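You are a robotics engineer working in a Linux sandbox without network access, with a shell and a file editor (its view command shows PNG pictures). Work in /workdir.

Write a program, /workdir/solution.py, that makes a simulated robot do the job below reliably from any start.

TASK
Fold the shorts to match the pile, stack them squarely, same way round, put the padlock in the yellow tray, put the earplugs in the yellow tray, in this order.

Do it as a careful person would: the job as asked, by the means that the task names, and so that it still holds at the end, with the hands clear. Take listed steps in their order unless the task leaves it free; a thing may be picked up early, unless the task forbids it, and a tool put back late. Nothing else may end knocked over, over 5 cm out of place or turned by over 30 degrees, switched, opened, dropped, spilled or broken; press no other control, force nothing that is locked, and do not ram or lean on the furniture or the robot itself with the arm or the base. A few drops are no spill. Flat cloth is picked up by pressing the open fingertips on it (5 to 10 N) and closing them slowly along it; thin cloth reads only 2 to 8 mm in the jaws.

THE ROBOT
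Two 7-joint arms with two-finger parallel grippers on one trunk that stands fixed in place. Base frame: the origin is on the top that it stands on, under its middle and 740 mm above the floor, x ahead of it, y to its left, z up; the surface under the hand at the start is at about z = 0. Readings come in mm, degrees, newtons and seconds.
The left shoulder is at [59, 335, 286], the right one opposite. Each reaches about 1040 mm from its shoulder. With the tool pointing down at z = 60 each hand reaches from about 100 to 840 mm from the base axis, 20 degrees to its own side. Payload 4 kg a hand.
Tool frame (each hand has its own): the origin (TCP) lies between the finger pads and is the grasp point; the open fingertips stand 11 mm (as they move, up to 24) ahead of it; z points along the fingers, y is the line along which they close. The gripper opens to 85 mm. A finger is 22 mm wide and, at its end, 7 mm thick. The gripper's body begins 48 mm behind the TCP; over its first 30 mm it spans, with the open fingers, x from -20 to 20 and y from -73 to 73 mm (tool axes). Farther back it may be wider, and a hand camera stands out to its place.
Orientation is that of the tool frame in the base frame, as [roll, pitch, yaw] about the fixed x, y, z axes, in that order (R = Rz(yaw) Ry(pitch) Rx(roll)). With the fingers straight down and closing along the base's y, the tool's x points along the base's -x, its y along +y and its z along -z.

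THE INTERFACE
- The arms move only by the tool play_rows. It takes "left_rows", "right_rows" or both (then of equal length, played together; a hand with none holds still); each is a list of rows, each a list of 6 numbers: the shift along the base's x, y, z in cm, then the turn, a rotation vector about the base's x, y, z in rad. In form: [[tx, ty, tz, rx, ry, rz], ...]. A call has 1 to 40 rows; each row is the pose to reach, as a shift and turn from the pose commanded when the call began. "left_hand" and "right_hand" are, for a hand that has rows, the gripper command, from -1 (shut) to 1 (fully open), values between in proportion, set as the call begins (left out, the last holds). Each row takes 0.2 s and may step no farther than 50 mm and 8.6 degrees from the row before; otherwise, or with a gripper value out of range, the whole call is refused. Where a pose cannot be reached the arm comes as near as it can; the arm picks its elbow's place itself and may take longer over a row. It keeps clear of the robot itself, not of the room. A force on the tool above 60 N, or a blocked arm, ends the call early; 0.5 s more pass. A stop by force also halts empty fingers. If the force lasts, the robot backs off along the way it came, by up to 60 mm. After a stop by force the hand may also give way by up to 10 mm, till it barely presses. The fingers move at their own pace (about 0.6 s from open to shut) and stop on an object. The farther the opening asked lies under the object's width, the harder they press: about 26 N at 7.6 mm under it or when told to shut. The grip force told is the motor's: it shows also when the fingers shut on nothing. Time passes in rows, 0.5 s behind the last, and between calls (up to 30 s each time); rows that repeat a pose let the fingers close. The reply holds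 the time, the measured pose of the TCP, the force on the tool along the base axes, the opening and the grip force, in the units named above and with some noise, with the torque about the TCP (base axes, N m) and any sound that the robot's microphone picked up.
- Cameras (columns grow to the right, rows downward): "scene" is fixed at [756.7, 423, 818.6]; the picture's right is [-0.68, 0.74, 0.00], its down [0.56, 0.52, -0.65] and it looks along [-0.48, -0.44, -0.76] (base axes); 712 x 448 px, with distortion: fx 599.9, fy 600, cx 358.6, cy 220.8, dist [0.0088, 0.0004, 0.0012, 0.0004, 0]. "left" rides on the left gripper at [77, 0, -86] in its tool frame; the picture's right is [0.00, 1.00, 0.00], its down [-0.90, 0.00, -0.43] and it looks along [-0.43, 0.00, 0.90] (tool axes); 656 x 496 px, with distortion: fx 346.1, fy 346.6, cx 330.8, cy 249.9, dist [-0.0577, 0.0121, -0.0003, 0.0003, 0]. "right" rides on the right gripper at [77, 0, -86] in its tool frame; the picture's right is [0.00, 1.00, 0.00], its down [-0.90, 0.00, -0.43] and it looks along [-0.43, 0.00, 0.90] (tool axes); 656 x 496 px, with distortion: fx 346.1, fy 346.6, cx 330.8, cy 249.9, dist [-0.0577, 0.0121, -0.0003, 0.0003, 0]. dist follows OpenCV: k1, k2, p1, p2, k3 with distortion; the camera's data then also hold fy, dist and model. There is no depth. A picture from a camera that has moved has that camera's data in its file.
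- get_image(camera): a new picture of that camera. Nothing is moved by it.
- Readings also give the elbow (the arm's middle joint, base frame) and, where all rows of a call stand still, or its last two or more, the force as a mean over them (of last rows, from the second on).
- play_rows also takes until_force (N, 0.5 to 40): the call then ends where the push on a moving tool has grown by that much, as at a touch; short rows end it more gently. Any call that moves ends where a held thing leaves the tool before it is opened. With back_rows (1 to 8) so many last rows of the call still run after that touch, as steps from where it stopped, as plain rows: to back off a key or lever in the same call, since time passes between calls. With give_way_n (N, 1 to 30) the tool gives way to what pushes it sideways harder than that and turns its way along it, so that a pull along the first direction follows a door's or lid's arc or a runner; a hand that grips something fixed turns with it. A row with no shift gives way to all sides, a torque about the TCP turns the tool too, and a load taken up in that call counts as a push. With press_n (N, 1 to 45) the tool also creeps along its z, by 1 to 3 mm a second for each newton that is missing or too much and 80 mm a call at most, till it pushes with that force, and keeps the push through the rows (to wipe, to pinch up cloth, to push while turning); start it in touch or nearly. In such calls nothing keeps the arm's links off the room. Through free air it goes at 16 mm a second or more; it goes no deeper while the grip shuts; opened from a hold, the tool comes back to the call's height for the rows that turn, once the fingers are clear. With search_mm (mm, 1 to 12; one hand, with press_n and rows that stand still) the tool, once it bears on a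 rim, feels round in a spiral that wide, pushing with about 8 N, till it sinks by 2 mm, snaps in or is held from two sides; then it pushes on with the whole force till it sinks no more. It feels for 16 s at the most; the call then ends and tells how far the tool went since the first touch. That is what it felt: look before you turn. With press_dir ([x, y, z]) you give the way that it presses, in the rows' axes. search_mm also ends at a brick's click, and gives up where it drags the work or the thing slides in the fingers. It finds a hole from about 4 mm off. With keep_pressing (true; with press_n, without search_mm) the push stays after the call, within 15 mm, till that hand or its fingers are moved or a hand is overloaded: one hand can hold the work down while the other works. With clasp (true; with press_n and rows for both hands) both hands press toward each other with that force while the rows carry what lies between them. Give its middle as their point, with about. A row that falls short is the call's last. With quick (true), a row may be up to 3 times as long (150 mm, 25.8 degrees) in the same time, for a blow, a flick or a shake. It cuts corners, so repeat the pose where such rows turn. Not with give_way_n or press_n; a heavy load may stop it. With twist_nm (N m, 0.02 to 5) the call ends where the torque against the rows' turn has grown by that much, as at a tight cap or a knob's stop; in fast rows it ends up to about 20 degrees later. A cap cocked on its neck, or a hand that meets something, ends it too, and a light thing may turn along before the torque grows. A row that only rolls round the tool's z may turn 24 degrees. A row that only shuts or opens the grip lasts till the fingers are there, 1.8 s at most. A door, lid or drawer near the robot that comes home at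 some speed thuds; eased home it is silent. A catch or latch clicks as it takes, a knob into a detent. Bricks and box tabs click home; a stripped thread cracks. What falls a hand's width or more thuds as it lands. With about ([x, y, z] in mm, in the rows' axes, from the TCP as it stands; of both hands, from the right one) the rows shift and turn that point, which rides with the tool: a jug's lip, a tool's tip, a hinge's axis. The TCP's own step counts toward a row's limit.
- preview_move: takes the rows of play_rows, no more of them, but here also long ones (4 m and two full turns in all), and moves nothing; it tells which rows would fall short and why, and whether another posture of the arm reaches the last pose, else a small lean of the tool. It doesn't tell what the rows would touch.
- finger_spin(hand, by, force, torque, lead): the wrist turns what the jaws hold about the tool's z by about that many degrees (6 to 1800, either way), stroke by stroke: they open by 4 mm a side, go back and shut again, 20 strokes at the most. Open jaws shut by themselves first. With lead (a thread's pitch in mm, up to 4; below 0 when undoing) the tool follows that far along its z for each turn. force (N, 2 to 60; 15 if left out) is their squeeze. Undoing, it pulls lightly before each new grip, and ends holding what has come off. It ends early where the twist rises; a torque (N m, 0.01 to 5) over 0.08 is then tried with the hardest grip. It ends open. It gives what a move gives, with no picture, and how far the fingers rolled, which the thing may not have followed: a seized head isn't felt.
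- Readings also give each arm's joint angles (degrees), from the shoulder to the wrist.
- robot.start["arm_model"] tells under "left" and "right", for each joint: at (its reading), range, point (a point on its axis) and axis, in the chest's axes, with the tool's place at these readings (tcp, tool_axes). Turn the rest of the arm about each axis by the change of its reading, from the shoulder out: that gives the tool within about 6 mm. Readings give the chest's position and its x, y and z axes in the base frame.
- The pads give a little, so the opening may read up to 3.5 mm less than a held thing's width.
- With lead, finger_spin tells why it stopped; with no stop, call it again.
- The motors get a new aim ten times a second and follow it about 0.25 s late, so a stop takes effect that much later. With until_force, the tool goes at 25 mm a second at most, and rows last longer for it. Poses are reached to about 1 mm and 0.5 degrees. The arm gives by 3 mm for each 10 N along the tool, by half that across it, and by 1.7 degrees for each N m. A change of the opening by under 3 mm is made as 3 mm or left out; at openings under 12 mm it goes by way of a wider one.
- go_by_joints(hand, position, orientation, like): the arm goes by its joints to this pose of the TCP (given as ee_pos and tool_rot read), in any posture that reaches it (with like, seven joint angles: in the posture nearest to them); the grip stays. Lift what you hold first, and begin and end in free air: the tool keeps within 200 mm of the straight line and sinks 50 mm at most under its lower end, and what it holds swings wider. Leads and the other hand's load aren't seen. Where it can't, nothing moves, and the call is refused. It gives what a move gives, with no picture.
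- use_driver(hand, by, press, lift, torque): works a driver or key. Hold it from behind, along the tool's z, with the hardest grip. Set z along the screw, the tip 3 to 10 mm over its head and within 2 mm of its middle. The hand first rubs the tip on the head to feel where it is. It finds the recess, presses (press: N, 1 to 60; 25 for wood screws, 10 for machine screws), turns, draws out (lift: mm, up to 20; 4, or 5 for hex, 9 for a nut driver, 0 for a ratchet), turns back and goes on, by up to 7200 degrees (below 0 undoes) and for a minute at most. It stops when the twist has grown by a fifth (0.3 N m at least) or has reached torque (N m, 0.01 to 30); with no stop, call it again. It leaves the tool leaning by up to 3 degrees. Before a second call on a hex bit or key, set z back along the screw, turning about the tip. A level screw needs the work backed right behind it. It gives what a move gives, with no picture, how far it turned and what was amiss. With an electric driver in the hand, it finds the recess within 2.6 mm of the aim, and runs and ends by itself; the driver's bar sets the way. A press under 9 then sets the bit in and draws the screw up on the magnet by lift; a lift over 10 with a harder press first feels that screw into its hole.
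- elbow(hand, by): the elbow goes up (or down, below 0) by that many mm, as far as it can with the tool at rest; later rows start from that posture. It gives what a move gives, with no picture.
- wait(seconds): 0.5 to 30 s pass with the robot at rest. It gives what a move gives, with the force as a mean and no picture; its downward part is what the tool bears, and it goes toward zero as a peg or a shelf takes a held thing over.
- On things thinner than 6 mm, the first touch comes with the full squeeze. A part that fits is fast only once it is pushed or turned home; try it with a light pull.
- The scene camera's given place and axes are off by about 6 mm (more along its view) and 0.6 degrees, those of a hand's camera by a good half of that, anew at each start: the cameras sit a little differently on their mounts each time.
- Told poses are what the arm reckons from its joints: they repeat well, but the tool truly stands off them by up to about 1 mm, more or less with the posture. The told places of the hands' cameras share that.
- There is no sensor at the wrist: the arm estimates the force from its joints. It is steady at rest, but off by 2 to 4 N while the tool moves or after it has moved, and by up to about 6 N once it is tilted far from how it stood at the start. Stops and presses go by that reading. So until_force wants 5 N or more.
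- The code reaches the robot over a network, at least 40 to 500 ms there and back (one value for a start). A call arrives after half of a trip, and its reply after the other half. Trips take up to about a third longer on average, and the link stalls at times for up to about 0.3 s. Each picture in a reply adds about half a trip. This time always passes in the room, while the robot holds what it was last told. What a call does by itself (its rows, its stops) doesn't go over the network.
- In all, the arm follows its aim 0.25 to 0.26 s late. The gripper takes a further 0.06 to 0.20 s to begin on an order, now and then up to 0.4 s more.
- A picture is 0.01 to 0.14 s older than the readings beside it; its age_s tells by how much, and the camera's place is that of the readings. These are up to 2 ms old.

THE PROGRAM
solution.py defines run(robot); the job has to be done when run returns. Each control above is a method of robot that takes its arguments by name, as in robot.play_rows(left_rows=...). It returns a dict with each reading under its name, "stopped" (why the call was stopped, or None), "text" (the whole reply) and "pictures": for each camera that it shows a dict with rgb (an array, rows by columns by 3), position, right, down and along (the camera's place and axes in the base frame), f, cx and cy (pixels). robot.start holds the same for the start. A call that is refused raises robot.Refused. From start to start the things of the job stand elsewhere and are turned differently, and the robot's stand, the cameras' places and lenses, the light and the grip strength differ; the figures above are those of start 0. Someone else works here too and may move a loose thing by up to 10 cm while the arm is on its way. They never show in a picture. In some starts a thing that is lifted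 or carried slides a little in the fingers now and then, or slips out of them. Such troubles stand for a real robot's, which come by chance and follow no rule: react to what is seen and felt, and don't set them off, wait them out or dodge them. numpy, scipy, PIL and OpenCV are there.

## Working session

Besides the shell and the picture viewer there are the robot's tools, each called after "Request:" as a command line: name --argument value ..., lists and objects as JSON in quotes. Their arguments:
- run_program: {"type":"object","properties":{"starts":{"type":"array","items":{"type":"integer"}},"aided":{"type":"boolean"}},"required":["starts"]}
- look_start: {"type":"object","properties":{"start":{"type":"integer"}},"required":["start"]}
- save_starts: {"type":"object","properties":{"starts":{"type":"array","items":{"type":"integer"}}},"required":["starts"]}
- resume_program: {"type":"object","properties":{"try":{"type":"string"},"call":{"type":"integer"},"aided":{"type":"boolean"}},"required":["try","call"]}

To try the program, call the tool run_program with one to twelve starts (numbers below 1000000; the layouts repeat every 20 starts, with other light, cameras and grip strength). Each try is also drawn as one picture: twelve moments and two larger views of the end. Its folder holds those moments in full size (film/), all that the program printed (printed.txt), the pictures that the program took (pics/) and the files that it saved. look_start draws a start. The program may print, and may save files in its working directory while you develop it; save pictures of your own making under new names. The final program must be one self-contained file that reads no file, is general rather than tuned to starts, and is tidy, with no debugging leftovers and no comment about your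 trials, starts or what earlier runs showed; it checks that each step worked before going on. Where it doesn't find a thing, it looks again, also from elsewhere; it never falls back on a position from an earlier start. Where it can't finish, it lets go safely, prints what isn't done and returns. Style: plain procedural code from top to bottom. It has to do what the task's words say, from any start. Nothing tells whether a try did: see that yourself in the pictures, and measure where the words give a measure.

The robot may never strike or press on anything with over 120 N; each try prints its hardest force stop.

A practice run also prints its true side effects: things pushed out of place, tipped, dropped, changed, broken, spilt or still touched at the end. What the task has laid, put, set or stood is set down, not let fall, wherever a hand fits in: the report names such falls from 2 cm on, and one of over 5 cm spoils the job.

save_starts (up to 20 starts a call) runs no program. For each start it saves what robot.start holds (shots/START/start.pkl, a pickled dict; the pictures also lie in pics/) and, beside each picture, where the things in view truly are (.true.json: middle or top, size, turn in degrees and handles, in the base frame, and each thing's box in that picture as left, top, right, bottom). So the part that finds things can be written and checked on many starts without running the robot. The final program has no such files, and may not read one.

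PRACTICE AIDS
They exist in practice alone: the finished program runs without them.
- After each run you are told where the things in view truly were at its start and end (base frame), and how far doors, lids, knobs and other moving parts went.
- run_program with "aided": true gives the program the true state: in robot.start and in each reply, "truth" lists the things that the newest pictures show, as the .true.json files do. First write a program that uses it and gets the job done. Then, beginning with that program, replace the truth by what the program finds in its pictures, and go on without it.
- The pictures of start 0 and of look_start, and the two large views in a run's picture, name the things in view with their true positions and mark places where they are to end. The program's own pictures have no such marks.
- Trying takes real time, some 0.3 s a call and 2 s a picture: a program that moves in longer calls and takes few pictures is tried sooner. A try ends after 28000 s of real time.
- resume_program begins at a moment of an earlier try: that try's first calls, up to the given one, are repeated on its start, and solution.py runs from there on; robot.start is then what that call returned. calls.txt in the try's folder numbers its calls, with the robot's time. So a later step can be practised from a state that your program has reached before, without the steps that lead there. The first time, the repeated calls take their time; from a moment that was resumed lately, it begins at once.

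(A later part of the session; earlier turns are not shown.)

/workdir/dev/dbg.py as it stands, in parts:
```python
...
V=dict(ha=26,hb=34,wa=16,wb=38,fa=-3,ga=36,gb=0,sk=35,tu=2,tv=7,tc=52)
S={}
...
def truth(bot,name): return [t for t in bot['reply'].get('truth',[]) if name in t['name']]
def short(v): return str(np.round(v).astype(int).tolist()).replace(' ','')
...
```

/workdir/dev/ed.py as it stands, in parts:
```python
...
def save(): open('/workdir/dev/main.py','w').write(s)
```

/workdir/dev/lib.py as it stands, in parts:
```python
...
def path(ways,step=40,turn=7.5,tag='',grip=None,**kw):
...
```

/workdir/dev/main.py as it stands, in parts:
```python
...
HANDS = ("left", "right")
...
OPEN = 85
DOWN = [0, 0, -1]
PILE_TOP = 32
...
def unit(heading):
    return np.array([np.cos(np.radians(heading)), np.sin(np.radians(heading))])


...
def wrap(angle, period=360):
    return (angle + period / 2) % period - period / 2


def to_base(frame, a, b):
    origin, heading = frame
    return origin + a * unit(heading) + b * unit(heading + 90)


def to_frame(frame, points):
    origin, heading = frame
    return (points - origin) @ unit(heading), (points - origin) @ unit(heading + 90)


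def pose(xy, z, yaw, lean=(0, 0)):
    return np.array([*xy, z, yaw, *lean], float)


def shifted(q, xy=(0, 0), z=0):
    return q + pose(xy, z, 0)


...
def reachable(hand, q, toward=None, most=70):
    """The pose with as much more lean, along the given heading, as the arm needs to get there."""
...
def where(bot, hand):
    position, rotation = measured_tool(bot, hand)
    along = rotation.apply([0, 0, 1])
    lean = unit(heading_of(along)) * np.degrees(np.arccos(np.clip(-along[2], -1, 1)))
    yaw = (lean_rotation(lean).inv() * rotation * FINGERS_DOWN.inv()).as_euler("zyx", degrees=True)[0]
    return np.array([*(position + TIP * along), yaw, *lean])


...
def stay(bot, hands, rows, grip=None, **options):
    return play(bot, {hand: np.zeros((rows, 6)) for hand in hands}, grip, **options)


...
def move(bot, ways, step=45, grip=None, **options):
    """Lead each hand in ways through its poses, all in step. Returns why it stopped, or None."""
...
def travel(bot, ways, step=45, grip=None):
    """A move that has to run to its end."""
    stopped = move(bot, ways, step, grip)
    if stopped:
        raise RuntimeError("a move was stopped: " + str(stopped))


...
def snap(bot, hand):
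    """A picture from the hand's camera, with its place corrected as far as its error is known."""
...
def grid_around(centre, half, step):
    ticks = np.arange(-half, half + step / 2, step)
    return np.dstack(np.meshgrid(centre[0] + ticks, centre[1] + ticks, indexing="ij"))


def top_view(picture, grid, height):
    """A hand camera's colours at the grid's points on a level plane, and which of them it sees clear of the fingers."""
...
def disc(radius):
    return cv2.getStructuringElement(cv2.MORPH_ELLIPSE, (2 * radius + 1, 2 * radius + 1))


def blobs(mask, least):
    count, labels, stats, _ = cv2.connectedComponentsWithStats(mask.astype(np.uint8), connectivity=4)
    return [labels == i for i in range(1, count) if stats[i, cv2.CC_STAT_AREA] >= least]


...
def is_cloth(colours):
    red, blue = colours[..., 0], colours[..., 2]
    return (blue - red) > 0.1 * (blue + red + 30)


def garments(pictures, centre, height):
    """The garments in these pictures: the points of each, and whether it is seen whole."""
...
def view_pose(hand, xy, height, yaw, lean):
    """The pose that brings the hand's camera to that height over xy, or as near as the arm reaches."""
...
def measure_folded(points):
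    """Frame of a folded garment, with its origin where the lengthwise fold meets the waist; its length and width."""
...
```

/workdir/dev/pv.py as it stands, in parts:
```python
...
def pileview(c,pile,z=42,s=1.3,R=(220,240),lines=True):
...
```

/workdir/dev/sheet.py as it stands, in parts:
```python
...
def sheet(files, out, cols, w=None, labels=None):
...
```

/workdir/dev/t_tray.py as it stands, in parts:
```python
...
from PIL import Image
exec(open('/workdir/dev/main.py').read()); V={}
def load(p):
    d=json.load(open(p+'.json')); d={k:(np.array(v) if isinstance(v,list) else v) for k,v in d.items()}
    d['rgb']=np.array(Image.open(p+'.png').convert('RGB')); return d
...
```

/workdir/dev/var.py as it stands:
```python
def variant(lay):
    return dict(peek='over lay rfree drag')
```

Request:
run_program --starts '[80,81,82,83,84,85,86,87,88,89,90,91]' --aided false

```text
start 80: the program ran to its end; ended at 218 s after 117 calls; force stops 0; side effects: none; picture: runs/023_start80/film.png
truly, at the start (base frame, mm): blue work shorts middle [372.0, 295.0, 3.0], its own corners (two of the hem, then the upper outer ends) [[610.0, -22.0, 7.0], [610.0, 612.0, 7.0], [130.0, 493.0, 7.0], [131.0, 100.0, 11.0]], the middle of its top edge [130.0, 295.0, 2.0], 100% lying open; padlock middle [598.0, -195.0, 9.0], turned -116.0 degrees; issue tray top [476.0, -206.0, 4.0], turned 4.0 degrees; earplugs middle [586.0, -81.0, 10.0], turned 82.0 degrees; yellow tray middle [476.0, -206.0, 13.0], turned 4.0 degrees
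truly, at the end (base frame, mm): blue work shorts middle [455.0, 767.0, 42.0], its own corners (two of the hem, then the upper outer ends) [[388.0, 923.0, 33.0], [387.0, 956.0, 21.0], [313.0, 829.0, 36.0], [317.0, 815.0, 55.0]], the middle of its top edge [308.0, 635.0, 42.0], 31% lying open; padlock middle [473.0, -176.0, 13.0], turned -84.0 degrees; issue tray top [476.0, -206.0, 4.0], turned 4.0 degrees; earplugs middle [478.0, -234.0, 14.0], turned 94.0 degrees; yellow tray middle [476.0, -206.0, 13.0], turned 4.0 degrees; folded blue shorts middle [445.0, 778.0, 24.0], turned 89.0 degrees
Done.

start 81: the program ran to its end; ended at 186 s after 108 calls; force stops 0; side effects: none; picture: runs/023_start81/film.png
truly, at the start (base frame, mm): blue work shorts middle [372.0, 295.0, 3.0], its own corners (two of the hem, then the upper outer ends) [[610.0, -22.0, 7.0], [610.0, 612.0, 7.0], [130.0, 493.0, 7.0], [131.0, 100.0, 11.0]], the middle of its top edge [130.0, 295.0, 2.0], 100% lying open; padlock middle [513.0, -130.0, 9.0], turned -68.0 degrees; issue tray top [380.0, -95.0, 4.0], turned 90.0 degrees; earplugs middle [514.0, -240.0, 10.0], turned -52.0 degrees; yellow tray middle [380.0, -95.0, 13.0], turned 90.0 degrees
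truly, at the end (base frame, mm): blue work shorts middle [444.0, 811.0, 42.0], its own corners (two of the hem, then the upper outer ends) [[336.0, 931.0, 33.0], [313.0, 951.0, 17.0], [284.0, 826.0, 36.0], [296.0, 803.0, 55.0]], the middle of its top edge [346.0, 639.0, 41.0], 31% lying open; padlock middle [411.0, -96.0, 13.0], turned 0.0 degrees; issue tray top [380.0, -95.0, 4.0], turned 90.0 degrees; earplugs middle [353.0, -95.0, 14.0], turned 0.0 degrees; yellow tray middle [380.0, -95.0, 13.0], turned 90.0 degrees; folded blue shorts middle [432.0, 831.0, 8.0], turned 105.0 degrees
Done.

start 82: the program ran to its end; ended at 202 s after 109 calls; force stops 0; side effects: none; picture: runs/023_start82/film.png
truly, at the start (base frame, mm): blue work shorts middle [372.0, 295.0, 3.0], its own corners (two of the hem, then the upper outer ends) [[610.0, -22.0, 7.0], [610.0, 612.0, 7.0], [130.0, 493.0, 7.0], [131.0, 100.0, 11.0]], the middle of its top edge [130.0, 295.0, 2.0], 100% lying open; padlock middle [536.0, -213.0, 9.0], turned -64.0 degrees; issue tray top [380.0, -95.0, 4.0], turned 90.0 degrees; earplugs middle [570.0, -129.0, 10.0], turned 12.0 degrees; yellow tray middle [380.0, -95.0, 13.0], turned 90.0 degrees
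truly, at the end (base frame, mm): blue work shorts middle [435.0, 791.0, 42.0], its own corners (two of the hem, then the upper outer ends) [[358.0, 948.0, 33.0], [346.0, 967.0, 27.0], [290.0, 835.0, 35.0], [289.0, 821.0, 56.0]], the middle of its top edge [308.0, 643.0, 40.0], 30% lying open; padlock middle [411.0, -97.0, 13.0], turned -1.0 degrees; issue tray top [380.0, -95.0, 4.0], turned 90.0 degrees; earplugs middle [352.0, -95.0, 14.0], turned -180.0 degrees; yellow tray middle [380.0, -95.0, 13.0], turned 90.0 degrees; folded blue shorts middle [422.0, 807.0, 24.0], turned 92.0 degrees; folded blue shorts middle [427.0, 813.0, 8.0], turned 89.0 degrees
Done.

start 83: the program ran to its end; ended at 199 s after 109 calls; force stops 0; side effects: none; picture: runs/023_start83/film.png
truly, at the start (base frame, mm): blue work shorts middle [372.0, 195.0, 3.0], its own corners (two of the hem, then the upper outer ends) [[610.0, -122.0, 7.0], [610.0, 512.0, 7.0], [130.0, 393.0, 7.0], [131.0, 0.0, 11.0]], the middle of its top edge [130.0, 195.0, 2.0], 100% lying open; padlock middle [543.0, -240.0, 9.0], turned 69.0 degrees; issue tray top [380.0, -195.0, 4.0], turned 90.0 degrees; earplugs middle [541.0, -175.0, 10.0], turned 86.0 degrees; yellow tray middle [380.0, -195.0, 13.0], turned 90.0 degrees
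truly, at the end (base frame, mm): blue work shorts middle [404.0, 711.0, 42.0], its own corners (two of the hem, then the upper outer ends) [[399.0, 887.0, 33.0], [380.0, 895.0, 26.0], [292.0, 811.0, 36.0], [288.0, 809.0, 51.0]], the middle of its top edge [217.0, 638.0, 48.0], 31% lying open; padlock middle [409.0, -196.0, 13.0], turned 180.0 degrees; issue tray top [380.0, -195.0, 4.0], turned 90.0 degrees; earplugs middle [353.0, -196.0, 14.0], turned 180.0 degrees; yellow tray middle [380.0, -195.0, 13.0], turned 90.0 degrees; folded blue shorts middle [394.0, 731.0, 24.0], turned 69.0 degrees; folded blue shorts middle [401.0, 735.0, 8.0], turned 66.0 degrees
Done.

start 84: the program ran to its end; ended at 219 s after 121 calls; force stops 0; side effects: none; picture: runs/023_start84/film.png
truly, at the start (base frame, mm): blue work shorts middle [372.0, 145.0, 3.0], its own corners (two of the hem, then the upper outer ends) [[610.0, -172.0, 7.0], [610.0, 462.0, 7.0], [130.0, 343.0, 7.0], [131.0, -50.0, 11.0]], the middle of its top edge [130.0, 145.0, 2.0], 100% lying open; padlock middle [522.0, -288.0, 9.0], turned -1.0 degrees; issue tray top [380.0, -245.0, 4.0], turned 90.0 degrees; earplugs middle [591.0, -358.0, 10.0], turned 145.0 degrees; yellow tray middle [380.0, -245.0, 13.0], turned 90.0 degrees
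truly, at the end (base frame, mm): blue work shorts middle [470.0, 659.0, 41.0], its own corners (two of the hem, then the upper outer ends) [[409.0, 800.0, 33.0], [390.0, 836.0, 25.0], [326.0, 732.0, 35.0], [330.0, 707.0, 56.0]], the middle of its top edge [318.0, 535.0, 40.0], 31% lying open; padlock middle [410.0, -246.0, 13.0], turned -1.0 degrees; issue tray top [380.0, -245.0, 4.0], turned 90.0 degrees; earplugs middle [352.0, -246.0, 14.0], turned -180.0 degrees; yellow tray middle [380.0, -245.0, 13.0], turned 90.0 degrees; folded blue shorts middle [466.0, 675.0, 24.0], turned 91.0 degrees; folded blue shorts middle [470.0, 681.0, 8.0], turned 89.0 degrees
Done.

start 85: the program ran to its end; ended at 195 s after 109 calls; force stops 0; side effects: none; picture: runs/023_start85/film.png
truly, at the start (base frame, mm): blue work shorts middle [372.0, 245.0, 3.0], its own corners (two of the hem, then the upper outer ends) [[610.0, -72.0, 7.0], [610.0, 562.0, 7.0], [130.0, 443.0, 7.0], [131.0, 50.0, 11.0]], the middle of its top edge [130.0, 245.0, 2.0], 100% lying open; padlock middle [594.0, -205.0, 9.0], turned 94.0 degrees; issue tray top [380.0, -145.0, 4.0], turned 90.0 degrees; earplugs middle [500.0, -172.0, 10.0], turned 18.0 degrees; yellow tray middle [380.0, -145.0, 13.0], turned 90.0 degrees
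truly, at the end (base frame, mm): blue work shorts middle [478.0, 734.0, 41.0], its own corners (two of the hem, then the upper outer ends) [[409.0, 892.0, 33.0], [396.0, 900.0, 16.0], [321.0, 780.0, 36.0], [331.0, 765.0, 53.0]], the middle of its top edge [341.0, 586.0, 43.0], 31% lying open; padlock middle [407.0, -142.0, 13.0], turned -179.0 degrees; issue tray top [380.0, -145.0, 4.0], turned 90.0 degrees; earplugs middle [350.0, -144.0, 14.0], turned -180.0 degrees; yellow tray middle [380.0, -145.0, 13.0], turned 90.0 degrees; folded blue shorts middle [471.0, 753.0, 24.0], turned 92.0 degrees; folded blue shorts middle [476.0, 759.0, 8.0], turned 90.0 degrees
Done.

start 86: the program ran to its end; ended at 214 s after 109 calls; force stops 0; side effects: none; picture: runs/023_start86/film.png
truly, at the start (base frame, mm): blue work shorts middle [372.0, 195.0, 3.0], its own corners (two of the hem, then the upper outer ends) [[610.0, -122.0, 7.0], [610.0, 512.0, 7.0], [130.0, 393.0, 7.0], [131.0, 0.0, 11.0]], the middle of its top edge [130.0, 195.0, 2.0], 100% lying open; padlock middle [532.0, -194.0, 9.0], turned 55.0 degrees; issue tray top [380.0, -195.0, 4.0], turned 90.0 degrees; earplugs middle [611.0, -229.0, 10.0], turned 0.0 degrees; yellow tray middle [380.0, -195.0, 13.0], turned 90.0 degrees
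truly, at the end (base frame, mm): blue work shorts middle [359.0, 706.0, 42.0], its own corners (two of the hem, then the upper outer ends) [[318.0, 871.0, 33.0], [306.0, 880.0, 31.0], [228.0, 793.0, 33.0], [237.0, 794.0, 53.0]], the middle of its top edge [186.0, 617.0, 50.0], 30% lying open; padlock middle [409.0, -194.0, 13.0], turned -179.0 degrees; issue tray top [380.0, -195.0, 4.0], turned 90.0 degrees; earplugs middle [351.0, -194.0, 14.0], turned 0.0 degrees; yellow tray middle [380.0, -195.0, 13.0], turned 90.0 degrees; folded blue shorts middle [352.0, 728.0, 24.0], turned 78.0 degrees; folded blue shorts middle [358.0, 733.0, 8.0], turned 76.0 degrees
Done.

start 87: the program ran to its end; ended at 195 s after 109 calls; force stops 0; side effects: none; picture: runs/023_start87/film.png
truly, at the start (base frame, mm): blue work shorts middle [372.0, 295.0, 3.0], its own corners (two of the hem, then the upper outer ends) [[610.0, -22.0, 7.0], [610.0, 612.0, 7.0], [130.0, 493.0, 7.0], [131.0, 100.0, 11.0]], the middle of its top edge [130.0, 295.0, 2.0], 100% lying open; padlock middle [563.0, -235.0, 9.0], turned 135.0 degrees; issue tray top [380.0, -95.0, 4.0], turned 90.0 degrees; earplugs middle [583.0, -116.0, 10.0], turned 100.0 degrees; yellow tray middle [380.0, -95.0, 13.0], turned 90.0 degrees
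truly, at the end (base frame, mm): blue work shorts middle [354.0, 808.0, 42.0], its own corners (two of the hem, then the upper outer ends) [[236.0, 923.0, 33.0], [217.0, 941.0, 17.0], [193.0, 807.0, 36.0], [205.0, 802.0, 53.0]], the middle of its top edge [264.0, 632.0, 49.0], 31% lying open; padlock middle [408.0, -91.0, 13.0], turned -179.0 degrees; issue tray top [380.0, -95.0, 4.0], turned 90.0 degrees; earplugs middle [351.0, -93.0, 14.0], turned -179.0 degrees; yellow tray middle [380.0, -95.0, 13.0], turned 90.0 degrees; folded blue shorts middle [339.0, 824.0, 24.0], turned 107.0 degrees; folded blue shorts middle [342.0, 831.0, 8.0], turned 105.0 degrees
Done.

start 88: the program ran to its end; ended at 186 s after 109 calls; force stops 0; side effects: none; picture: runs/023_start88/film.png
truly, at the start (base frame, mm): blue work shorts middle [372.0, 95.0, 3.0], its own corners (two of the hem, then the upper outer ends) [[610.0, -222.0, 7.0], [610.0, 412.0, 7.0], [130.0, 293.0, 7.0], [131.0, -100.0, 11.0]], the middle of its top edge [130.0, 95.0, 2.0], 100% lying open; padlock middle [612.0, -283.0, 9.0], turned -137.0 degrees; issue tray top [380.0, -295.0, 4.0], turned 90.0 degrees; earplugs middle [512.0, -266.0, 10.0], turned 79.0 degrees; yellow tray middle [380.0, -295.0, 13.0], turned 90.0 degrees
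truly, at the end (base frame, mm): blue work shorts middle [405.0, 626.0, 42.0], its own corners (two of the hem, then the upper outer ends) [[353.0, 777.0, 33.0], [334.0, 801.0, 20.0], [258.0, 702.0, 42.0], [261.0, 672.0, 50.0]], the middle of its top edge [249.0, 508.0, 36.0], 31% lying open; padlock middle [408.0, -297.0, 13.0], turned 0.0 degrees; issue tray top [380.0, -295.0, 4.0], turned 90.0 degrees; earplugs middle [352.0, -297.0, 14.0], turned -180.0 degrees; yellow tray middle [380.0, -295.0, 13.0], turned 90.0 degrees; folded blue shorts middle [388.0, 636.0, 24.0], turned 88.0 degrees; folded blue shorts middle [393.0, 642.0, 8.0], turned 86.0 degrees
Done.

start 89: the program ran to its end; ended at 229 s after 110 calls; force stops 1, the hardest at 60 N; side effects: none; picture: runs/023_start89/film.png
truly, at the start (base frame, mm): blue work shorts middle [372.0, 195.0, 3.0], its own corners (two of the hem, then the upper outer ends) [[610.0, -122.0, 7.0], [610.0, 512.0, 7.0], [130.0, 393.0, 7.0], [131.0, 0.0, 11.0]], the middle of its top edge [130.0, 195.0, 2.0], 100% lying open; padlock middle [591.0, -268.0, 9.0], turned -6.0 degrees; issue tray top [380.0, -195.0, 4.0], turned 90.0 degrees; earplugs middle [514.0, -188.0, 10.0], turned -129.0 degrees; yellow tray middle [380.0, -195.0, 13.0], turned 90.0 degrees
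truly, at the end (base frame, mm): blue work shorts middle [378.0, 708.0, 42.0], its own corners (two of the hem, then the upper outer ends) [[363.0, 865.0, 33.0], [343.0, 885.0, 20.0], [243.0, 804.0, 38.0], [251.0, 787.0, 55.0]], the middle of its top edge [193.0, 620.0, 44.0], 31% lying open; padlock middle [411.0, -196.0, 13.0], turned -1.0 degrees; issue tray top [380.0, -195.0, 4.0], turned 90.0 degrees; earplugs middle [354.0, -196.0, 14.0], turned 1.0 degrees; yellow tray middle [380.0, -195.0, 13.0], turned 90.0 degrees; folded blue shorts middle [377.0, 732.0, 24.0], turned 74.0 degrees; folded blue shorts middle [383.0, 737.0, 8.0], turned 71.0 degrees
Done.

start 90: the program ran to its end; ended at 244 s after 109 calls; force stops 0; side effects: none; picture: runs/023_start90/film.png
truly, at the start (base frame, mm): blue work shorts middle [372.0, 195.0, 3.0], its own corners (two of the hem, then the upper outer ends) [[610.0, -122.0, 7.0], [610.0, 512.0, 7.0], [130.0, 393.0, 7.0], [131.0, 0.0, 11.0]], the middle of its top edge [130.0, 195.0, 2.0], 100% lying open; padlock middle [580.0, -224.0, 9.0], turned 19.0 degrees; issue tray top [380.0, -195.0, 4.0], turned 90.0 degrees; earplugs middle [496.0, -201.0, 10.0], turned -168.0 degrees; yellow tray middle [380.0, -195.0, 13.0], turned 90.0 degrees
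truly, at the end (base frame, mm): blue work shorts middle [464.0, 680.0, 42.0], its own corners (two of the hem, then the upper outer ends) [[396.0, 837.0, 33.0], [379.0, 835.0, 30.0], [308.0, 721.0, 37.0], [316.0, 720.0, 53.0]], the middle of its top edge [319.0, 539.0, 48.0], 31% lying open; padlock middle [411.0, -192.0, 13.0], turned -179.0 degrees; issue tray top [380.0, -195.0, 4.0], turned 90.0 degrees; earplugs middle [353.0, -193.0, 14.0], turned 0.0 degrees; yellow tray middle [380.0, -195.0, 13.0], turned 90.0 degrees; folded blue shorts middle [453.0, 696.0, 24.0], turned 90.0 degrees; folded blue shorts middle [458.0, 702.0, 8.0], turned 87.0 degrees
Done.

start 91: the program ran to its end; ended at 184 s after 109 calls; force stops 0; side effects: none; picture: runs/023_start91/film.png
truly, at the start (base frame, mm): blue work shorts middle [372.0, 195.0, 3.0], its own corners (two of the hem, then the upper outer ends) [[610.0, -122.0, 7.0], [610.0, 512.0, 7.0], [130.0, 393.0, 7.0], [131.0, 0.0, 11.0]], the middle of its top edge [130.0, 195.0, 2.0], 100% lying open; padlock middle [555.0, -269.0, 9.0], turned -85.0 degrees; issue tray top [380.0, -195.0, 4.0], turned 90.0 degrees; earplugs middle [562.0, -195.0, 10.0], turned 31.0 degrees; yellow tray middle [380.0, -195.0, 13.0], turned 90.0 degrees
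truly, at the end (base frame, mm): blue work shorts middle [461.0, 709.0, 42.0], its own corners (two of the hem, then the upper outer ends) [[350.0, 836.0, 33.0], [328.0, 835.0, 27.0], [295.0, 709.0, 36.0], [312.0, 715.0, 53.0]], the middle of its top edge [360.0, 540.0, 56.0], 31% lying open; padlock middle [408.0, -197.0, 13.0], turned 0.0 degrees; issue tray top [380.0, -195.0, 4.0], turned 90.0 degrees; earplugs middle [351.0, -195.0, 14.0], turned -180.0 degrees; yellow tray middle [380.0, -195.0, 13.0], turned 90.0 degrees; folded blue shorts middle [443.0, 724.0, 8.0], turned 106.0 degrees
Done.
```

```bash
cd /workdir && ls runs/023_start80; cat > dev/ev.py <<'EOF'
# usage: lines "start px py pyaw  hemR hemL lowW topW neck (x y each)"
import sys,numpy as np
for l in sys.stdin:
    v=[float(x) for x in l.replace(',',' ').split()]
    if not v: continue
    s,px,py,h=v[:4]; t=np.radians((h+45)%90-45); P=np.array(v[4:]).reshape(-1,2)-[px,py]
    Q=np.c_[P@[np.cos(t),np.sin(t)],P@[-np.sin(t),np.cos(t)]].round().astype(int)
    print(int(s),' '.join(str(q.tolist()).replace(' ','') for q in Q),' waist out',-139-Q[2:,0].min(),' right out',-158-Q[4,1],' left out',Q[:2,1].max()-158,' width',Q[:2,1].max()-Q[4,1])
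EOF
python3 dev/ev.py <<'EOF'
80 445 778 89 388 923 387 956 313 829 317 815 308 635
81 429 824 108 336 931 313 951 284 826 296 803 346 639
82 422 807 92 358 948 346 967 290 835 289 821 308 643
83 394 731 69 399 887 380 895 292 811 288 809 217 638
84 466 675 91 409 800 390 836 326 732 330 707 318 535
85 471 753 92 409 892 396 900 321 780 331 765 341 586
86 352 728 78 318 871 306 880 228 793 237 794 186 617
87 339 824 107 236 923 217 941 193 807 205 802 264 632
88 388 636 88 353 777 334 801 258 702 261 672 249 508
89 377 732 74 363 865 343 885 243 804 251 787 193 620
90 453 696 90 396 837 379 835 308 721 316 720 319 539
91 440 717 108 350 836 328 835 295 709 312 715 360 540
EOF
python3 dev/pv.py 023
```

```text
calls.txt
film
film.png
pics
printed.txt
solution.py
80 [-60,144] [-61,177] [-133,49] [-129,35] [-134,-145]  waist out -5  right out -13  left out 19  width 322
81 [-55,131] [-71,157] [-137,47] [-133,21] [-136,-150]  waist out -2  right out -8  left out -1  width 307
82 [-59,143] [-70,163] [-131,33] [-132,19] [-120,-160]  waist out -7  right out 2  left out 5  width 323
83 [-51,147] [-72,148] [-124,38] [-127,35] [-132,-150]  waist out -7  right out -8  left out -10  width 298
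84 [-55,126] [-73,162] [-139,59] [-135,34] [-150,-137]  waist out 11  right out -21  left out 4  width 299
85 [-57,141] [-70,150] [-149,32] [-139,17] [-136,-162]  waist out 10  right out 4  left out -8  width 312
86 [-63,133] [-77,139] [-135,38] [-126,41] [-139,-143]  waist out 0  right out -15  left out -19  width 282
87 [-70,125] [-82,148] [-145,26] [-135,18] [-128,-162]  waist out 6  right out 4  left out -10  width 310
88 [-40,140] [-60,163] [-132,61] [-128,32] [-134,-133]  waist out -5  right out -25  left out 5  width 296
89 [-50,124] [-75,138] [-149,32] [-136,18] [-146,-158]  waist out 10  right out 0  left out -20  width 296
90 [-57,141] [-74,139] [-145,25] [-137,24] [-134,-157]  waist out 6  right out -1  left out -17  width 298
91 [-49,141] [-70,147] [-140,37] [-122,38] [-131,-144]  waist out 1  right out -14  left out -11  width 291
```

View /workdir/dev/s.jpg

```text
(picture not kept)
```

```bash
cd /workdir && python3 - <<'EOF'
import sys,glob,json
sys.path.insert(0,'/workdir/dev')
from pv import *
T={80:(445,778,-1),82:(422,807,2),84:(466,675,1),86:(352,728,-12),88:(388,636,-2),89:(377,732,-16),90:(453,696,0),91:(440,717,18)}
ims=[];lab=[]
for s,p in T.items():
    fs=sorted(glob.glob(f'runs/023_start{s}/pics/*_left.png'))
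    if s==80: print([f[-12:-9] for f in fs]); ims.append(pileview(load(fs[-6]),p,z=26,s=1.05,R=(215,215))); lab.append('80 pile before')
    ims.append(pileview(load(fs[-2]),p,s=1.05,R=(215,215))); lab.append(str(s))
sheet(ims,'/workdir/dev/s.jpg',3,labels=lab)
for f in sorted(glob.glob('shots/*/pics/*left.true.json'))+sorted(glob.glob('start0/pics/*.true.json')):
    t=[t for t in json.load(open(f)) if 'folded' in str(t.get('name'))] if isinstance(json.load(open(f)),list) else None
    if t: print(f,t); break
EOF
grep -h TPILE runs/020_start60/log.txt | head -3
```

```text
['000', '006', '008', '011', '025', '028', '031', '033', '036', '038', '041', '043', '073', '075']
   TPILE [444.0, 778.0, 24.0] 89.0
   TPILE [445.0, 778.0, 24.0] 89.0
```

View /workdir/dev/s.jpg

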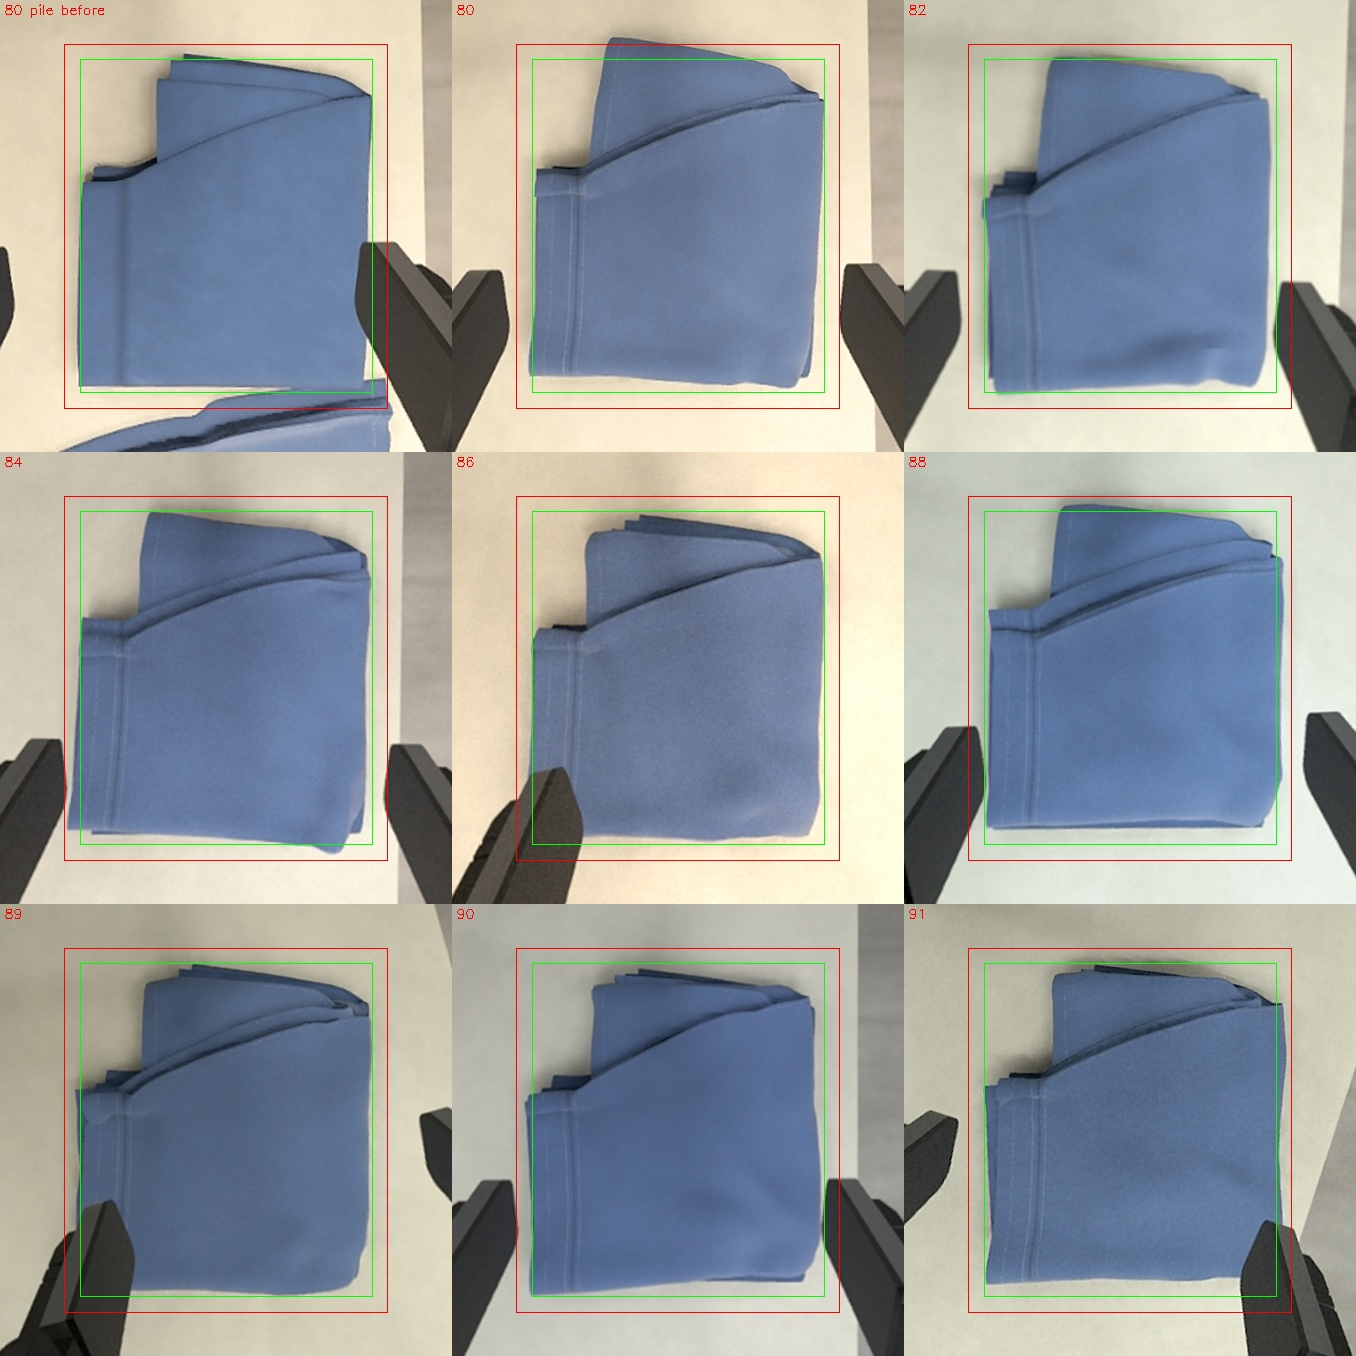

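```bash
cd /workdir && cat > dev/cases.py <<'EOF'
import sys,glob,re,json,pickle,os,numpy as np,cv2
from PIL import Image
exec(open('/workdir/dev/main.py').read()); V={}
def log(*a): pass
def load(p):
    d=json.load(open(p[:-4]+'.json')); d={k:(np.array(v) if isinstance(v,list) else v) for k,v in d.items()}
    d['rgb']=np.array(Image.open(p).convert('RGB')); return d
T23={80:[[-60,144],[-61,177],[-133,49],[-129,35],[-134,-145]],81:[[-55,131],[-71,157],[-137,47],[-133,21],[-136,-150]],82:[[-59,143],[-70,163],[-131,33],[-132,19],[-120,-160]],83:[[-51,147],[-72,148],[-124,38],[-127,35],[-132,-150]],84:[[-55,126],[-73,162],[-139,59],[-135,34],[-150,-137]],85:[[-57,141],[-70,150],[-149,32],[-139,17],[-136,-162]],86:[[-63,133],[-77,139],[-135,38],[-126,41],[-139,-143]],87:[[-70,125],[-82,148],[-145,26],[-135,18],[-128,-162]],88:[[-40,140],[-60,163],[-132,61],[-128,32],[-134,-133]],89:[[-50,124],[-75,138],[-149,32],[-136,18],[-146,-158]],90:[[-57,141],[-74,139],[-145,25],[-137,24],[-134,-157]],91:[[-49,141],[-70,147],[-140,37],[-122,38],[-131,-144]]}
def cases(pat='02[0-3]'):
    out=[]
    for d in sorted(glob.glob(f'/workdir/runs/{pat}_*')):
        fs=sorted(glob.glob(d+'/pics/*_left.png'))[1:]; s=int(d.split('start')[1])
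        if not os.path.exists(d+'/log.txt'): ip,ik,T,C=len(fs)-6,len(fs)-2,np.array(T23[s]),None
        else:
            n=0; ip=ik=T=None
            for l in open(d+'/log.txt'):
                if re.match(r'#\d+ pic left',l): n+=1
                if l.startswith('PILE'): ip=n-2
                if l.startswith('STACK') and ik is None: ik=n-2
                if l.startswith('JUDGE') and T is None:
                    P=[json.loads(x) for x in re.findall(r'\[[^\]]*\]',l)]; T=np.array([p[:2] for p in P[:5]]); C=np.array(P[6:])
            if T is None or ik is None: continue
        cache=f'/workdir/dev/cache_{os.path.basename(d)}.pkl'
        if os.path.exists(cache): pile=pickle.load(open(cache,'rb'))
        else:
            pics=[load(f) for f in fs[ip:ip+2]]
            g=[p for p,w in garments(pics,np.array([400.,750]),PILE_TOP-7) if w and p[:,1].mean()>600]
            pile=measure_folded(max(g,key=lambda p:p[:,1].mean())); pickle.dump(pile,open(cache,'wb'))
        out.append(dict(name=os.path.basename(d).replace('_start','_'),pile=pile,pics=[load(f) for f in fs[ik:ik+2]],before=fs[ip:ip+2],T=T,C=C))
    return out
EOF
cat > dev/t_hem.py <<'EOF'
exec(open('/workdir/dev/cases.py').read())
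ims=[]
for c in cases():
    pile,length,width=c['pile']
    a,b=np.meshgrid(np.arange(30,200),np.arange(width+35,width-70,-1))
    grid=pile[0]+a[...,None]*unit(pile[1])+b[...,None]*unit(pile[1]+90)
    col,seen=top_view(c['pics'][0],grid,PILE_TOP)
    im=np.clip(col*110/np.median(col[70:90,70:100,2])*1.5,0,255).astype('u1'); im=cv2.resize(im,None,fx=1.3,fy=1.3)
    for p,k in zip(c['T'][:2],((0,255,0),(255,0,0))): cv2.circle(im,(int((p[0]+length/2-30)*1.3),int((width+35-(p[1]+width/2))*1.3)),2,k,-1)
    cv2.putText(im,c['name'],(2,12),0,.45,(255,0,0),1); ims.append(im[:136])
while len(ims)%7: ims.append(ims[0]*0)
Image.fromarray(np.vstack([np.hstack(ims[i:i+7]) for i in range(0,len(ims),7)])).save('dev/s.jpg',quality=92)
EOF
python3 dev/t_hem.py
```

```text
(no output)
```

View /workdir/dev/s.jpg

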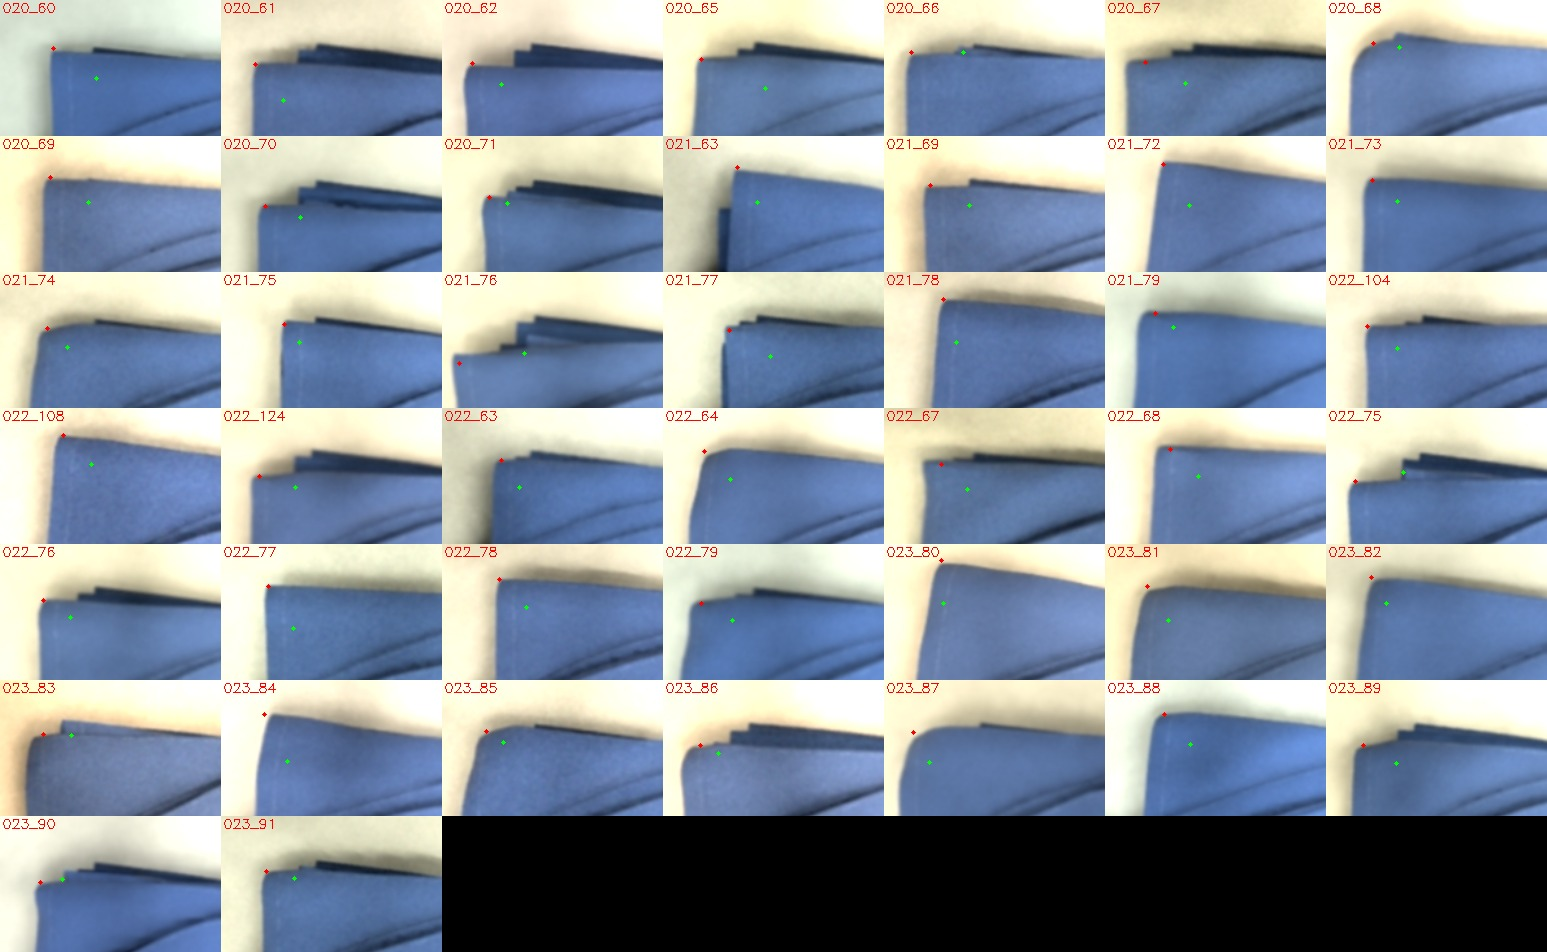

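```bash
cd /workdir && cat > dev/t_hem.py <<'EOF'
exec(open('/workdir/dev/cases.py').read())
def leg_edge(picture,pile,width,k,ch):
    grid = grid_around(to_base(pile, 85, width - 20), 50, 1)
    colours, _ = top_view(picture, grid, PILE_TOP)
    cloth = is_cloth(colours)
    lit = cloth & (colours[..., ch] > k * np.median(colours[cloth][:, ch]))
    lit = cv2.morphologyEx(lit.astype(np.uint8),cv2.MORPH_OPEN,disc(3))>0
    return to_frame(pile, grid[max(blobs(lit,100),key=np.sum)])[1].max()
R=[];Q=[]
C=cases()
for c in C:
    pile,length,width=c['pile']; T=c['T']
    t=T[:2,1].max()
    R.append([leg_edge(c['pics'][0],pile,width,k,ch)-width/2-t for ch in (0,1,2) for k in (.75,.82,.88)])
    g=max([p for p,w in garments(c['pics'],to_base(pile,135,150),PILE_TOP+12) if p[:,1].mean()>550],key=len); a,b=to_frame(pile,g)
    Q.append([-139-T[2:,0].min(),-a.min(),-158-T[4,1],-b.min(),(c['C'][:,0].max()-139 if c['C'] is not None else np.nan),a.max()-length,length,width])
    print(c['name'],t,np.round(R[-1][4]),'| waist',*np.round(Q[-1][:2]),'| right',*np.round(Q[-1][2:4]),'| fold',*np.round(Q[-1][4:6]),'|',*np.round(Q[-1][6:]))
R=np.array(R); print(R.mean(0).round(1),R.std(0).round(1),R.min(0).round(),R.max(0).round(),sep='\n')
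EOF
python3 dev/t_hem.py
```

```text
020_60 154 -2.0 | waist 2.0 4.0 | right -8.0 3.0 | fold -4.0 8.0 | 274.0 313.0
020_61 140 0.0 | waist 0.0 4.0 | right 1.0 3.0 | fold -4.0 6.0 | 271.0 309.0
020_62 140 -3.0 | waist 7.0 10.0 | right -9.0 2.0 | fold -5.0 1.0 | 269.0 308.0
020_65 142 -1.0 | waist 15.0 19.0 | right -9.0 10.0 | fold -7.0 5.0 | 266.0 305.0
020_66 149 2.0 | waist -1.0 5.0 | right -9.0 -3.0 | fold -13.0 3.0 | 266.0 308.0
020_67 141 2.0 | waist 6.0 8.0 | right 6.0 12.0 | fold -6.0 3.0 | 272.0 308.0
020_68 156 3.0 | waist -1.0 6.0 | right -21.0 -10.0 | fold 0.0 5.0 | 272.0 310.0
020_69 157 -3.0 | waist 8.0 10.0 | right -1.0 3.0 | fold -23.0 4.0 | 270.0 308.0
020_70 137 0.0 | waist 1.0 7.0 | right -10.0 -4.0 | fold 4.0 7.0 | 276.0 312.0
020_71 142 -0.0 | waist 5.0 11.0 | right -15.0 3.0 | fold -4.0 2.0 | 269.0 308.0
021_63 164 -3.0 | waist 22.0 21.0 | right -17.0 -1.0 | fold -17.0 5.0 | 269.0 307.0
021_69 151 -0.0 | waist 6.0 8.0 | right -2.0 3.0 | fold -8.0 6.0 | 270.0 308.0
021_72 167 2.0 | waist 4.0 4.0 | right -4.0 3.0 | fold 4.0 10.0 | 268.0 308.0
021_73 156 0.0 | waist 8.0 11.0 | right -1.0 3.0 | fold -17.0 2.0 | 273.0 310.0
021_74 147 1.0 | waist 5.0 3.0 | right -9.0 -2.0 | fold 5.0 11.0 | 268.0 311.0
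021_75 150 2.0 | waist -8.0 -6.0 | right 6.0 8.0 | fold 3.0 16.0 | 273.0 311.0
021_76 126 3.0 | waist -1.0 3.0 | right -8.0 -1.0 | fold 2.0 8.0 | 270.0 308.0
021_77 145 4.0 | waist 19.0 22.0 | right -23.0 1.0 | fold 11.0 17.0 | 271.0 309.0
021_78 167 -6.0 | waist 5.0 5.0 | right 5.0 6.0 | fold -13.0 2.0 | 269.0 306.0
021_79 158 1.0 | waist -7.0 -0.0 | right -3.0 1.0 | fold -5.0 6.0 | 271.0 310.0
022_104 147 -0.0 | waist 5.0 2.0 | right 12.0 15.0 | fold 8.0 9.0 | 272.0 308.0
022_108 168 -3.0 | waist -5.0 2.0 | right 6.0 9.0 | fold -2.0 11.0 | 271.0 309.0
022_124 135 2.0 | waist 6.0 6.0 | right -6.0 -0.0 | fold -2.0 7.0 | 269.0 306.0
022_63 148 2.0 | waist 18.0 19.0 | right -18.0 1.0 | fold -9.0 2.0 | 269.0 306.0
022_64 155 2.0 | waist -1.0 5.0 | right -5.0 -3.0 | fold -11.0 4.0 | 269.0 308.0
022_67 146 2.0 | waist -4.0 -2.0 | right -14.0 1.0 | fold 17.0 18.0 | 273.0 309.0
022_68 158 1.0 | waist -3.0 2.0 | right 0.0 2.0 | fold 2.0 15.0 | 272.0 310.0
022_75 141 2.0 | waist -1.0 -2.0 | right 6.0 9.0 | fold -2.0 15.0 | 273.0 311.0
022_76 145 -0.0 | waist -9.0 -5.0 | right 10.0 11.0 | fold -2.0 17.0 | 271.0 308.0
022_77 157 0.0 | waist 8.0 11.0 | right -5.0 3.0 | fold -8.0 6.0 | 271.0 310.0
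022_78 161 -1.0 | waist 5.0 4.0 | right -9.0 -4.0 | fold -8.0 9.0 | 270.0 306.0
022_79 144 4.0 | waist 2.0 3.0 | right -6.0 -3.0 | fold 5.0 15.0 | 271.0 309.0
023_80 177 -5.0 | waist -5.0 -1.0 | right -13.0 -4.0 | fold nan 4.0 | 271.0 309.0
023_81 157 -7.0 | waist -2.0 0.0 | right -8.0 -3.0 | fold nan 2.0 | 267.0 309.0
023_82 163 -2.0 | waist -7.0 -1.0 | right 2.0 2.0 | fold nan 3.0 | 270.0 307.0
023_83 148 9.0 | waist -7.0 -5.0 | right -8.0 -1.0 | fold nan 9.0 | 271.0 310.0
023_84 162 -2.0 | waist 11.0 14.0 | right -21.0 10.0 | fold nan 3.0 | 272.0 308.0
023_85 150 3.0 | waist 10.0 8.0 | right 4.0 5.0 | fold nan -1.0 | 269.0 309.0
023_86 139 1.0 | waist 0.0 4.0 | right -15.0 -8.0 | fold nan 2.0 | 272.0 309.0
023_87 148 4.0 | waist 6.0 5.0 | right 4.0 7.0 | fold nan 4.0 | 270.0 307.0
023_88 163 1.0 | waist -5.0 -2.0 | right -25.0 -9.0 | fold nan 10.0 | 272.0 309.0
023_89 138 3.0 | waist 10.0 10.0 | right 0.0 6.0 | fold nan 1.0 | 268.0 306.0
023_90 141 7.0 | waist 6.0 3.0 | right -1.0 2.0 | fold nan 5.0 | 270.0 310.0
023_91 147 1.0 | waist 1.0 1.0 | right -14.0 -5.0 | fold nan 14.0 | 271.0 309.0
[ 1.8  1.4 -0.4  1.6  0.6 -1.6  1.1 -0.9 -3. ]
[3.  2.8 3.  2.9 3.  3.6 3.2 3.2 3.7]
[ -4.  -4.  -8.  -4.  -7. -11.  -5.  -9. -12.]
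[9. 9. 9. 9. 9. 9. 9. 9. 9.]
```

```bash
cd /workdir && for s in 86 80 84; do grep get_image runs/023_start$s/calls.txt | sed -n 14p; done; cat > dev/exp2.py <<'EOF'

def tpile(bot):
    t=[t for t in truth(bot,'folded') if t['centre'][2]>16][0]
    return (np.array(t['centre'][:2]),wrap(t['yaw'],90))
def look(bot,f,tag='judge'):
    travel(bot,{'left':view_pose('left',to_base(f,0,30),470,f[1]+270,16)},grip=OPEN); S['tag']=tag; snap(bot,'left')
    for t in truth(bot,'work shorts'):
        P=[np.array([*to_frame(f,np.array(p[:2])),p[2]]) for p in t['own_corners']+[t['neck']]]
        line=['J',*[short(p) for p in P],'top',t['top_z'],'c',*[short(to_frame(f,np.array(p[:2]))) for p in t['corners']],'pile',short(tpile(bot)[0]),tpile(bot)[1]]
        log(*line); print(*line)
    return P
def nudge(bot,f,p,d,force=6,grip=0,yaw=270,z=18,step=5):
    q=reachable('left',pose(to_base(f,*p),PILE_TOP+z,f[1]+yaw))
    travel(bot,{'left':[reachable('left',shifted(q,z=50)),q]},step=35,grip=grip)
    stay(bot,['left'],5,press_n=force,press_dir=DOWN)
    q=where(bot,'left')
    move(bot,{'left':shifted(q,to_base((0,f[1]),*d))},step=step,press_n=force,press_dir=DOWN)
    e=where(bot,'left')
    print('nudge',p,d,force,grip,yaw,'z',q[2].round(1),e[2].round(1),'went',short(to_frame((q[:2],f[1]),e[:2])),bot['reply']['left_force'])
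    travel(bot,{'left':reachable('left',shifted(e,z=60))},step=20)
def run(robot):
    bot = {"robot": robot, "reply": robot.start, "camera_error": {hand: np.zeros(2) for hand in HANDS}}
    S['n']=0; open('log.txt','w').close(); V['peek']=''
    snap(bot,'left'); f=tpile(bot)
    exp(bot,f)
EOF
cat > dev/mkexp.sh <<'EOF'
#!/bin/bash
cat /workdir/dev/main.py /workdir/dev/dbg.py /workdir/dev/var.py /workdir/dev/exp2.py - > /workdir/solution.py; python3 -m py_compile /workdir/solution.py; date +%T
EOF
chmod +x dev/mkexp.sh; dev/mkexp.sh <<'EOF'
def exp(bot,f):
    look(bot,f)
    for p,d,k in (((-30,112),(0,20),dict(z=8)),((-30,125),(0,-20),dict(z=8)),((-15,112),(0,20),dict(grip=40,z=6)),((-15,125),(0,20),dict(grip=40,z=6,force=4))):
        nudge(bot,f,p,d,**k); look(bot,f)
EOF
```

```text
57 130.0 s get_image
57 134.1 s get_image
57 125.2 s get_image
06:31:50
```

Request:
resume_program --try "023_start86" --call 57 --aided true

```text
start 86: the program ran to its end; ended at 178 s after 27 calls; force stops 0; side effects: none; picture: runs/024_start86/film.png
truly, at the start (base frame, mm): blue work shorts middle [372.0, 195.0, 3.0], its own corners (two of the hem, then the upper outer ends) [[610.0, -122.0, 7.0], [610.0, 512.0, 7.0], [130.0, 393.0, 7.0], [131.0, 0.0, 11.0]], the middle of its top edge [130.0, 195.0, 2.0], 100% lying open; padlock middle [532.0, -194.0, 9.0], turned 55.0 degrees; issue tray top [380.0, -195.0, 4.0], turned 90.0 degrees; earplugs middle [611.0, -229.0, 10.0], turned 0.0 degrees; yellow tray middle [380.0, -195.0, 13.0], turned 90.0 degrees
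truly, at the end (base frame, mm): blue work shorts middle [361.0, 720.0, 42.0], its own corners (two of the hem, then the upper outer ends) [[320.0, 874.0, 33.0], [317.0, 902.0, 21.0], [234.0, 814.0, 31.0], [244.0, 816.0, 53.0]], the middle of its top edge [186.0, 640.0, 49.0], 30% lying open; padlock middle [532.0, -194.0, 9.0], turned 55.0 degrees; issue tray top [380.0, -195.0, 4.0], turned 90.0 degrees; earplugs middle [611.0, -229.0, 10.0], turned 0.0 degrees; folded blue shorts middle [352.0, 729.0, 24.0], turned 78.0 degrees; folded blue shorts middle [358.0, 733.0, 8.0], turned 76.0 degrees; yellow tray middle [380.0, -195.0, 13.0], turned 90.0 degrees
J [-63,133,33] [-77,139,31] [-135,38,33] [-126,41,53] [-139,-143,50] top 68.0 c [-140,-146] [122,-149] [135,116] [-77,139] pile [352,728] -12.0
nudge (-30, 112) (0, 20) 6 0 270 z 37.7 37.3 went [1,18] [0.0, -2.9, 7.2]
J [-62,135,33] [-75,147,29] [-135,39,33] [-126,43,53] [-140,-141,50] top 68.0 c [-140,-144] [121,-148] [136,115] [-75,147] pile [352,728] -12.0
nudge (-30, 125) (0, -20) 6 0 270 z 37.7 37.4 went [-1,-18] [-0.2, 1.9, 5.6]
J [-62,135,33] [-75,141,31] [-135,39,33] [-126,43,53] [-140,-142,50] top 68.0 c [-140,-144] [122,-149] [136,115] [-75,141] pile [352,728] -12.0
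nudge (-15, 112) (0, 20) 6 40 270 z 36.2 36.0 went [1,17] [-1.6, -4.6, 6.5]
J [-62,135,33] [-72,152,25] [-134,46,33] [-125,50,53] [-140,-134,50] top 68.0 c [-141,-137] [119,-147] [140,117] [-72,152] pile [352,728] -12.0
nudge (-15, 125) (0, 20) 4 40 270 z 36.0 35.8 went [1,19] [1.8, -3.4, 3.1]
J [-62,136,33] [-70,163,21] [-133,60,31] [-124,64,53] [-144,-121,49] top 70.0 c [-143,-124] [111,-144] [142,118] [-70,163] pile [352,729] -12.0
```

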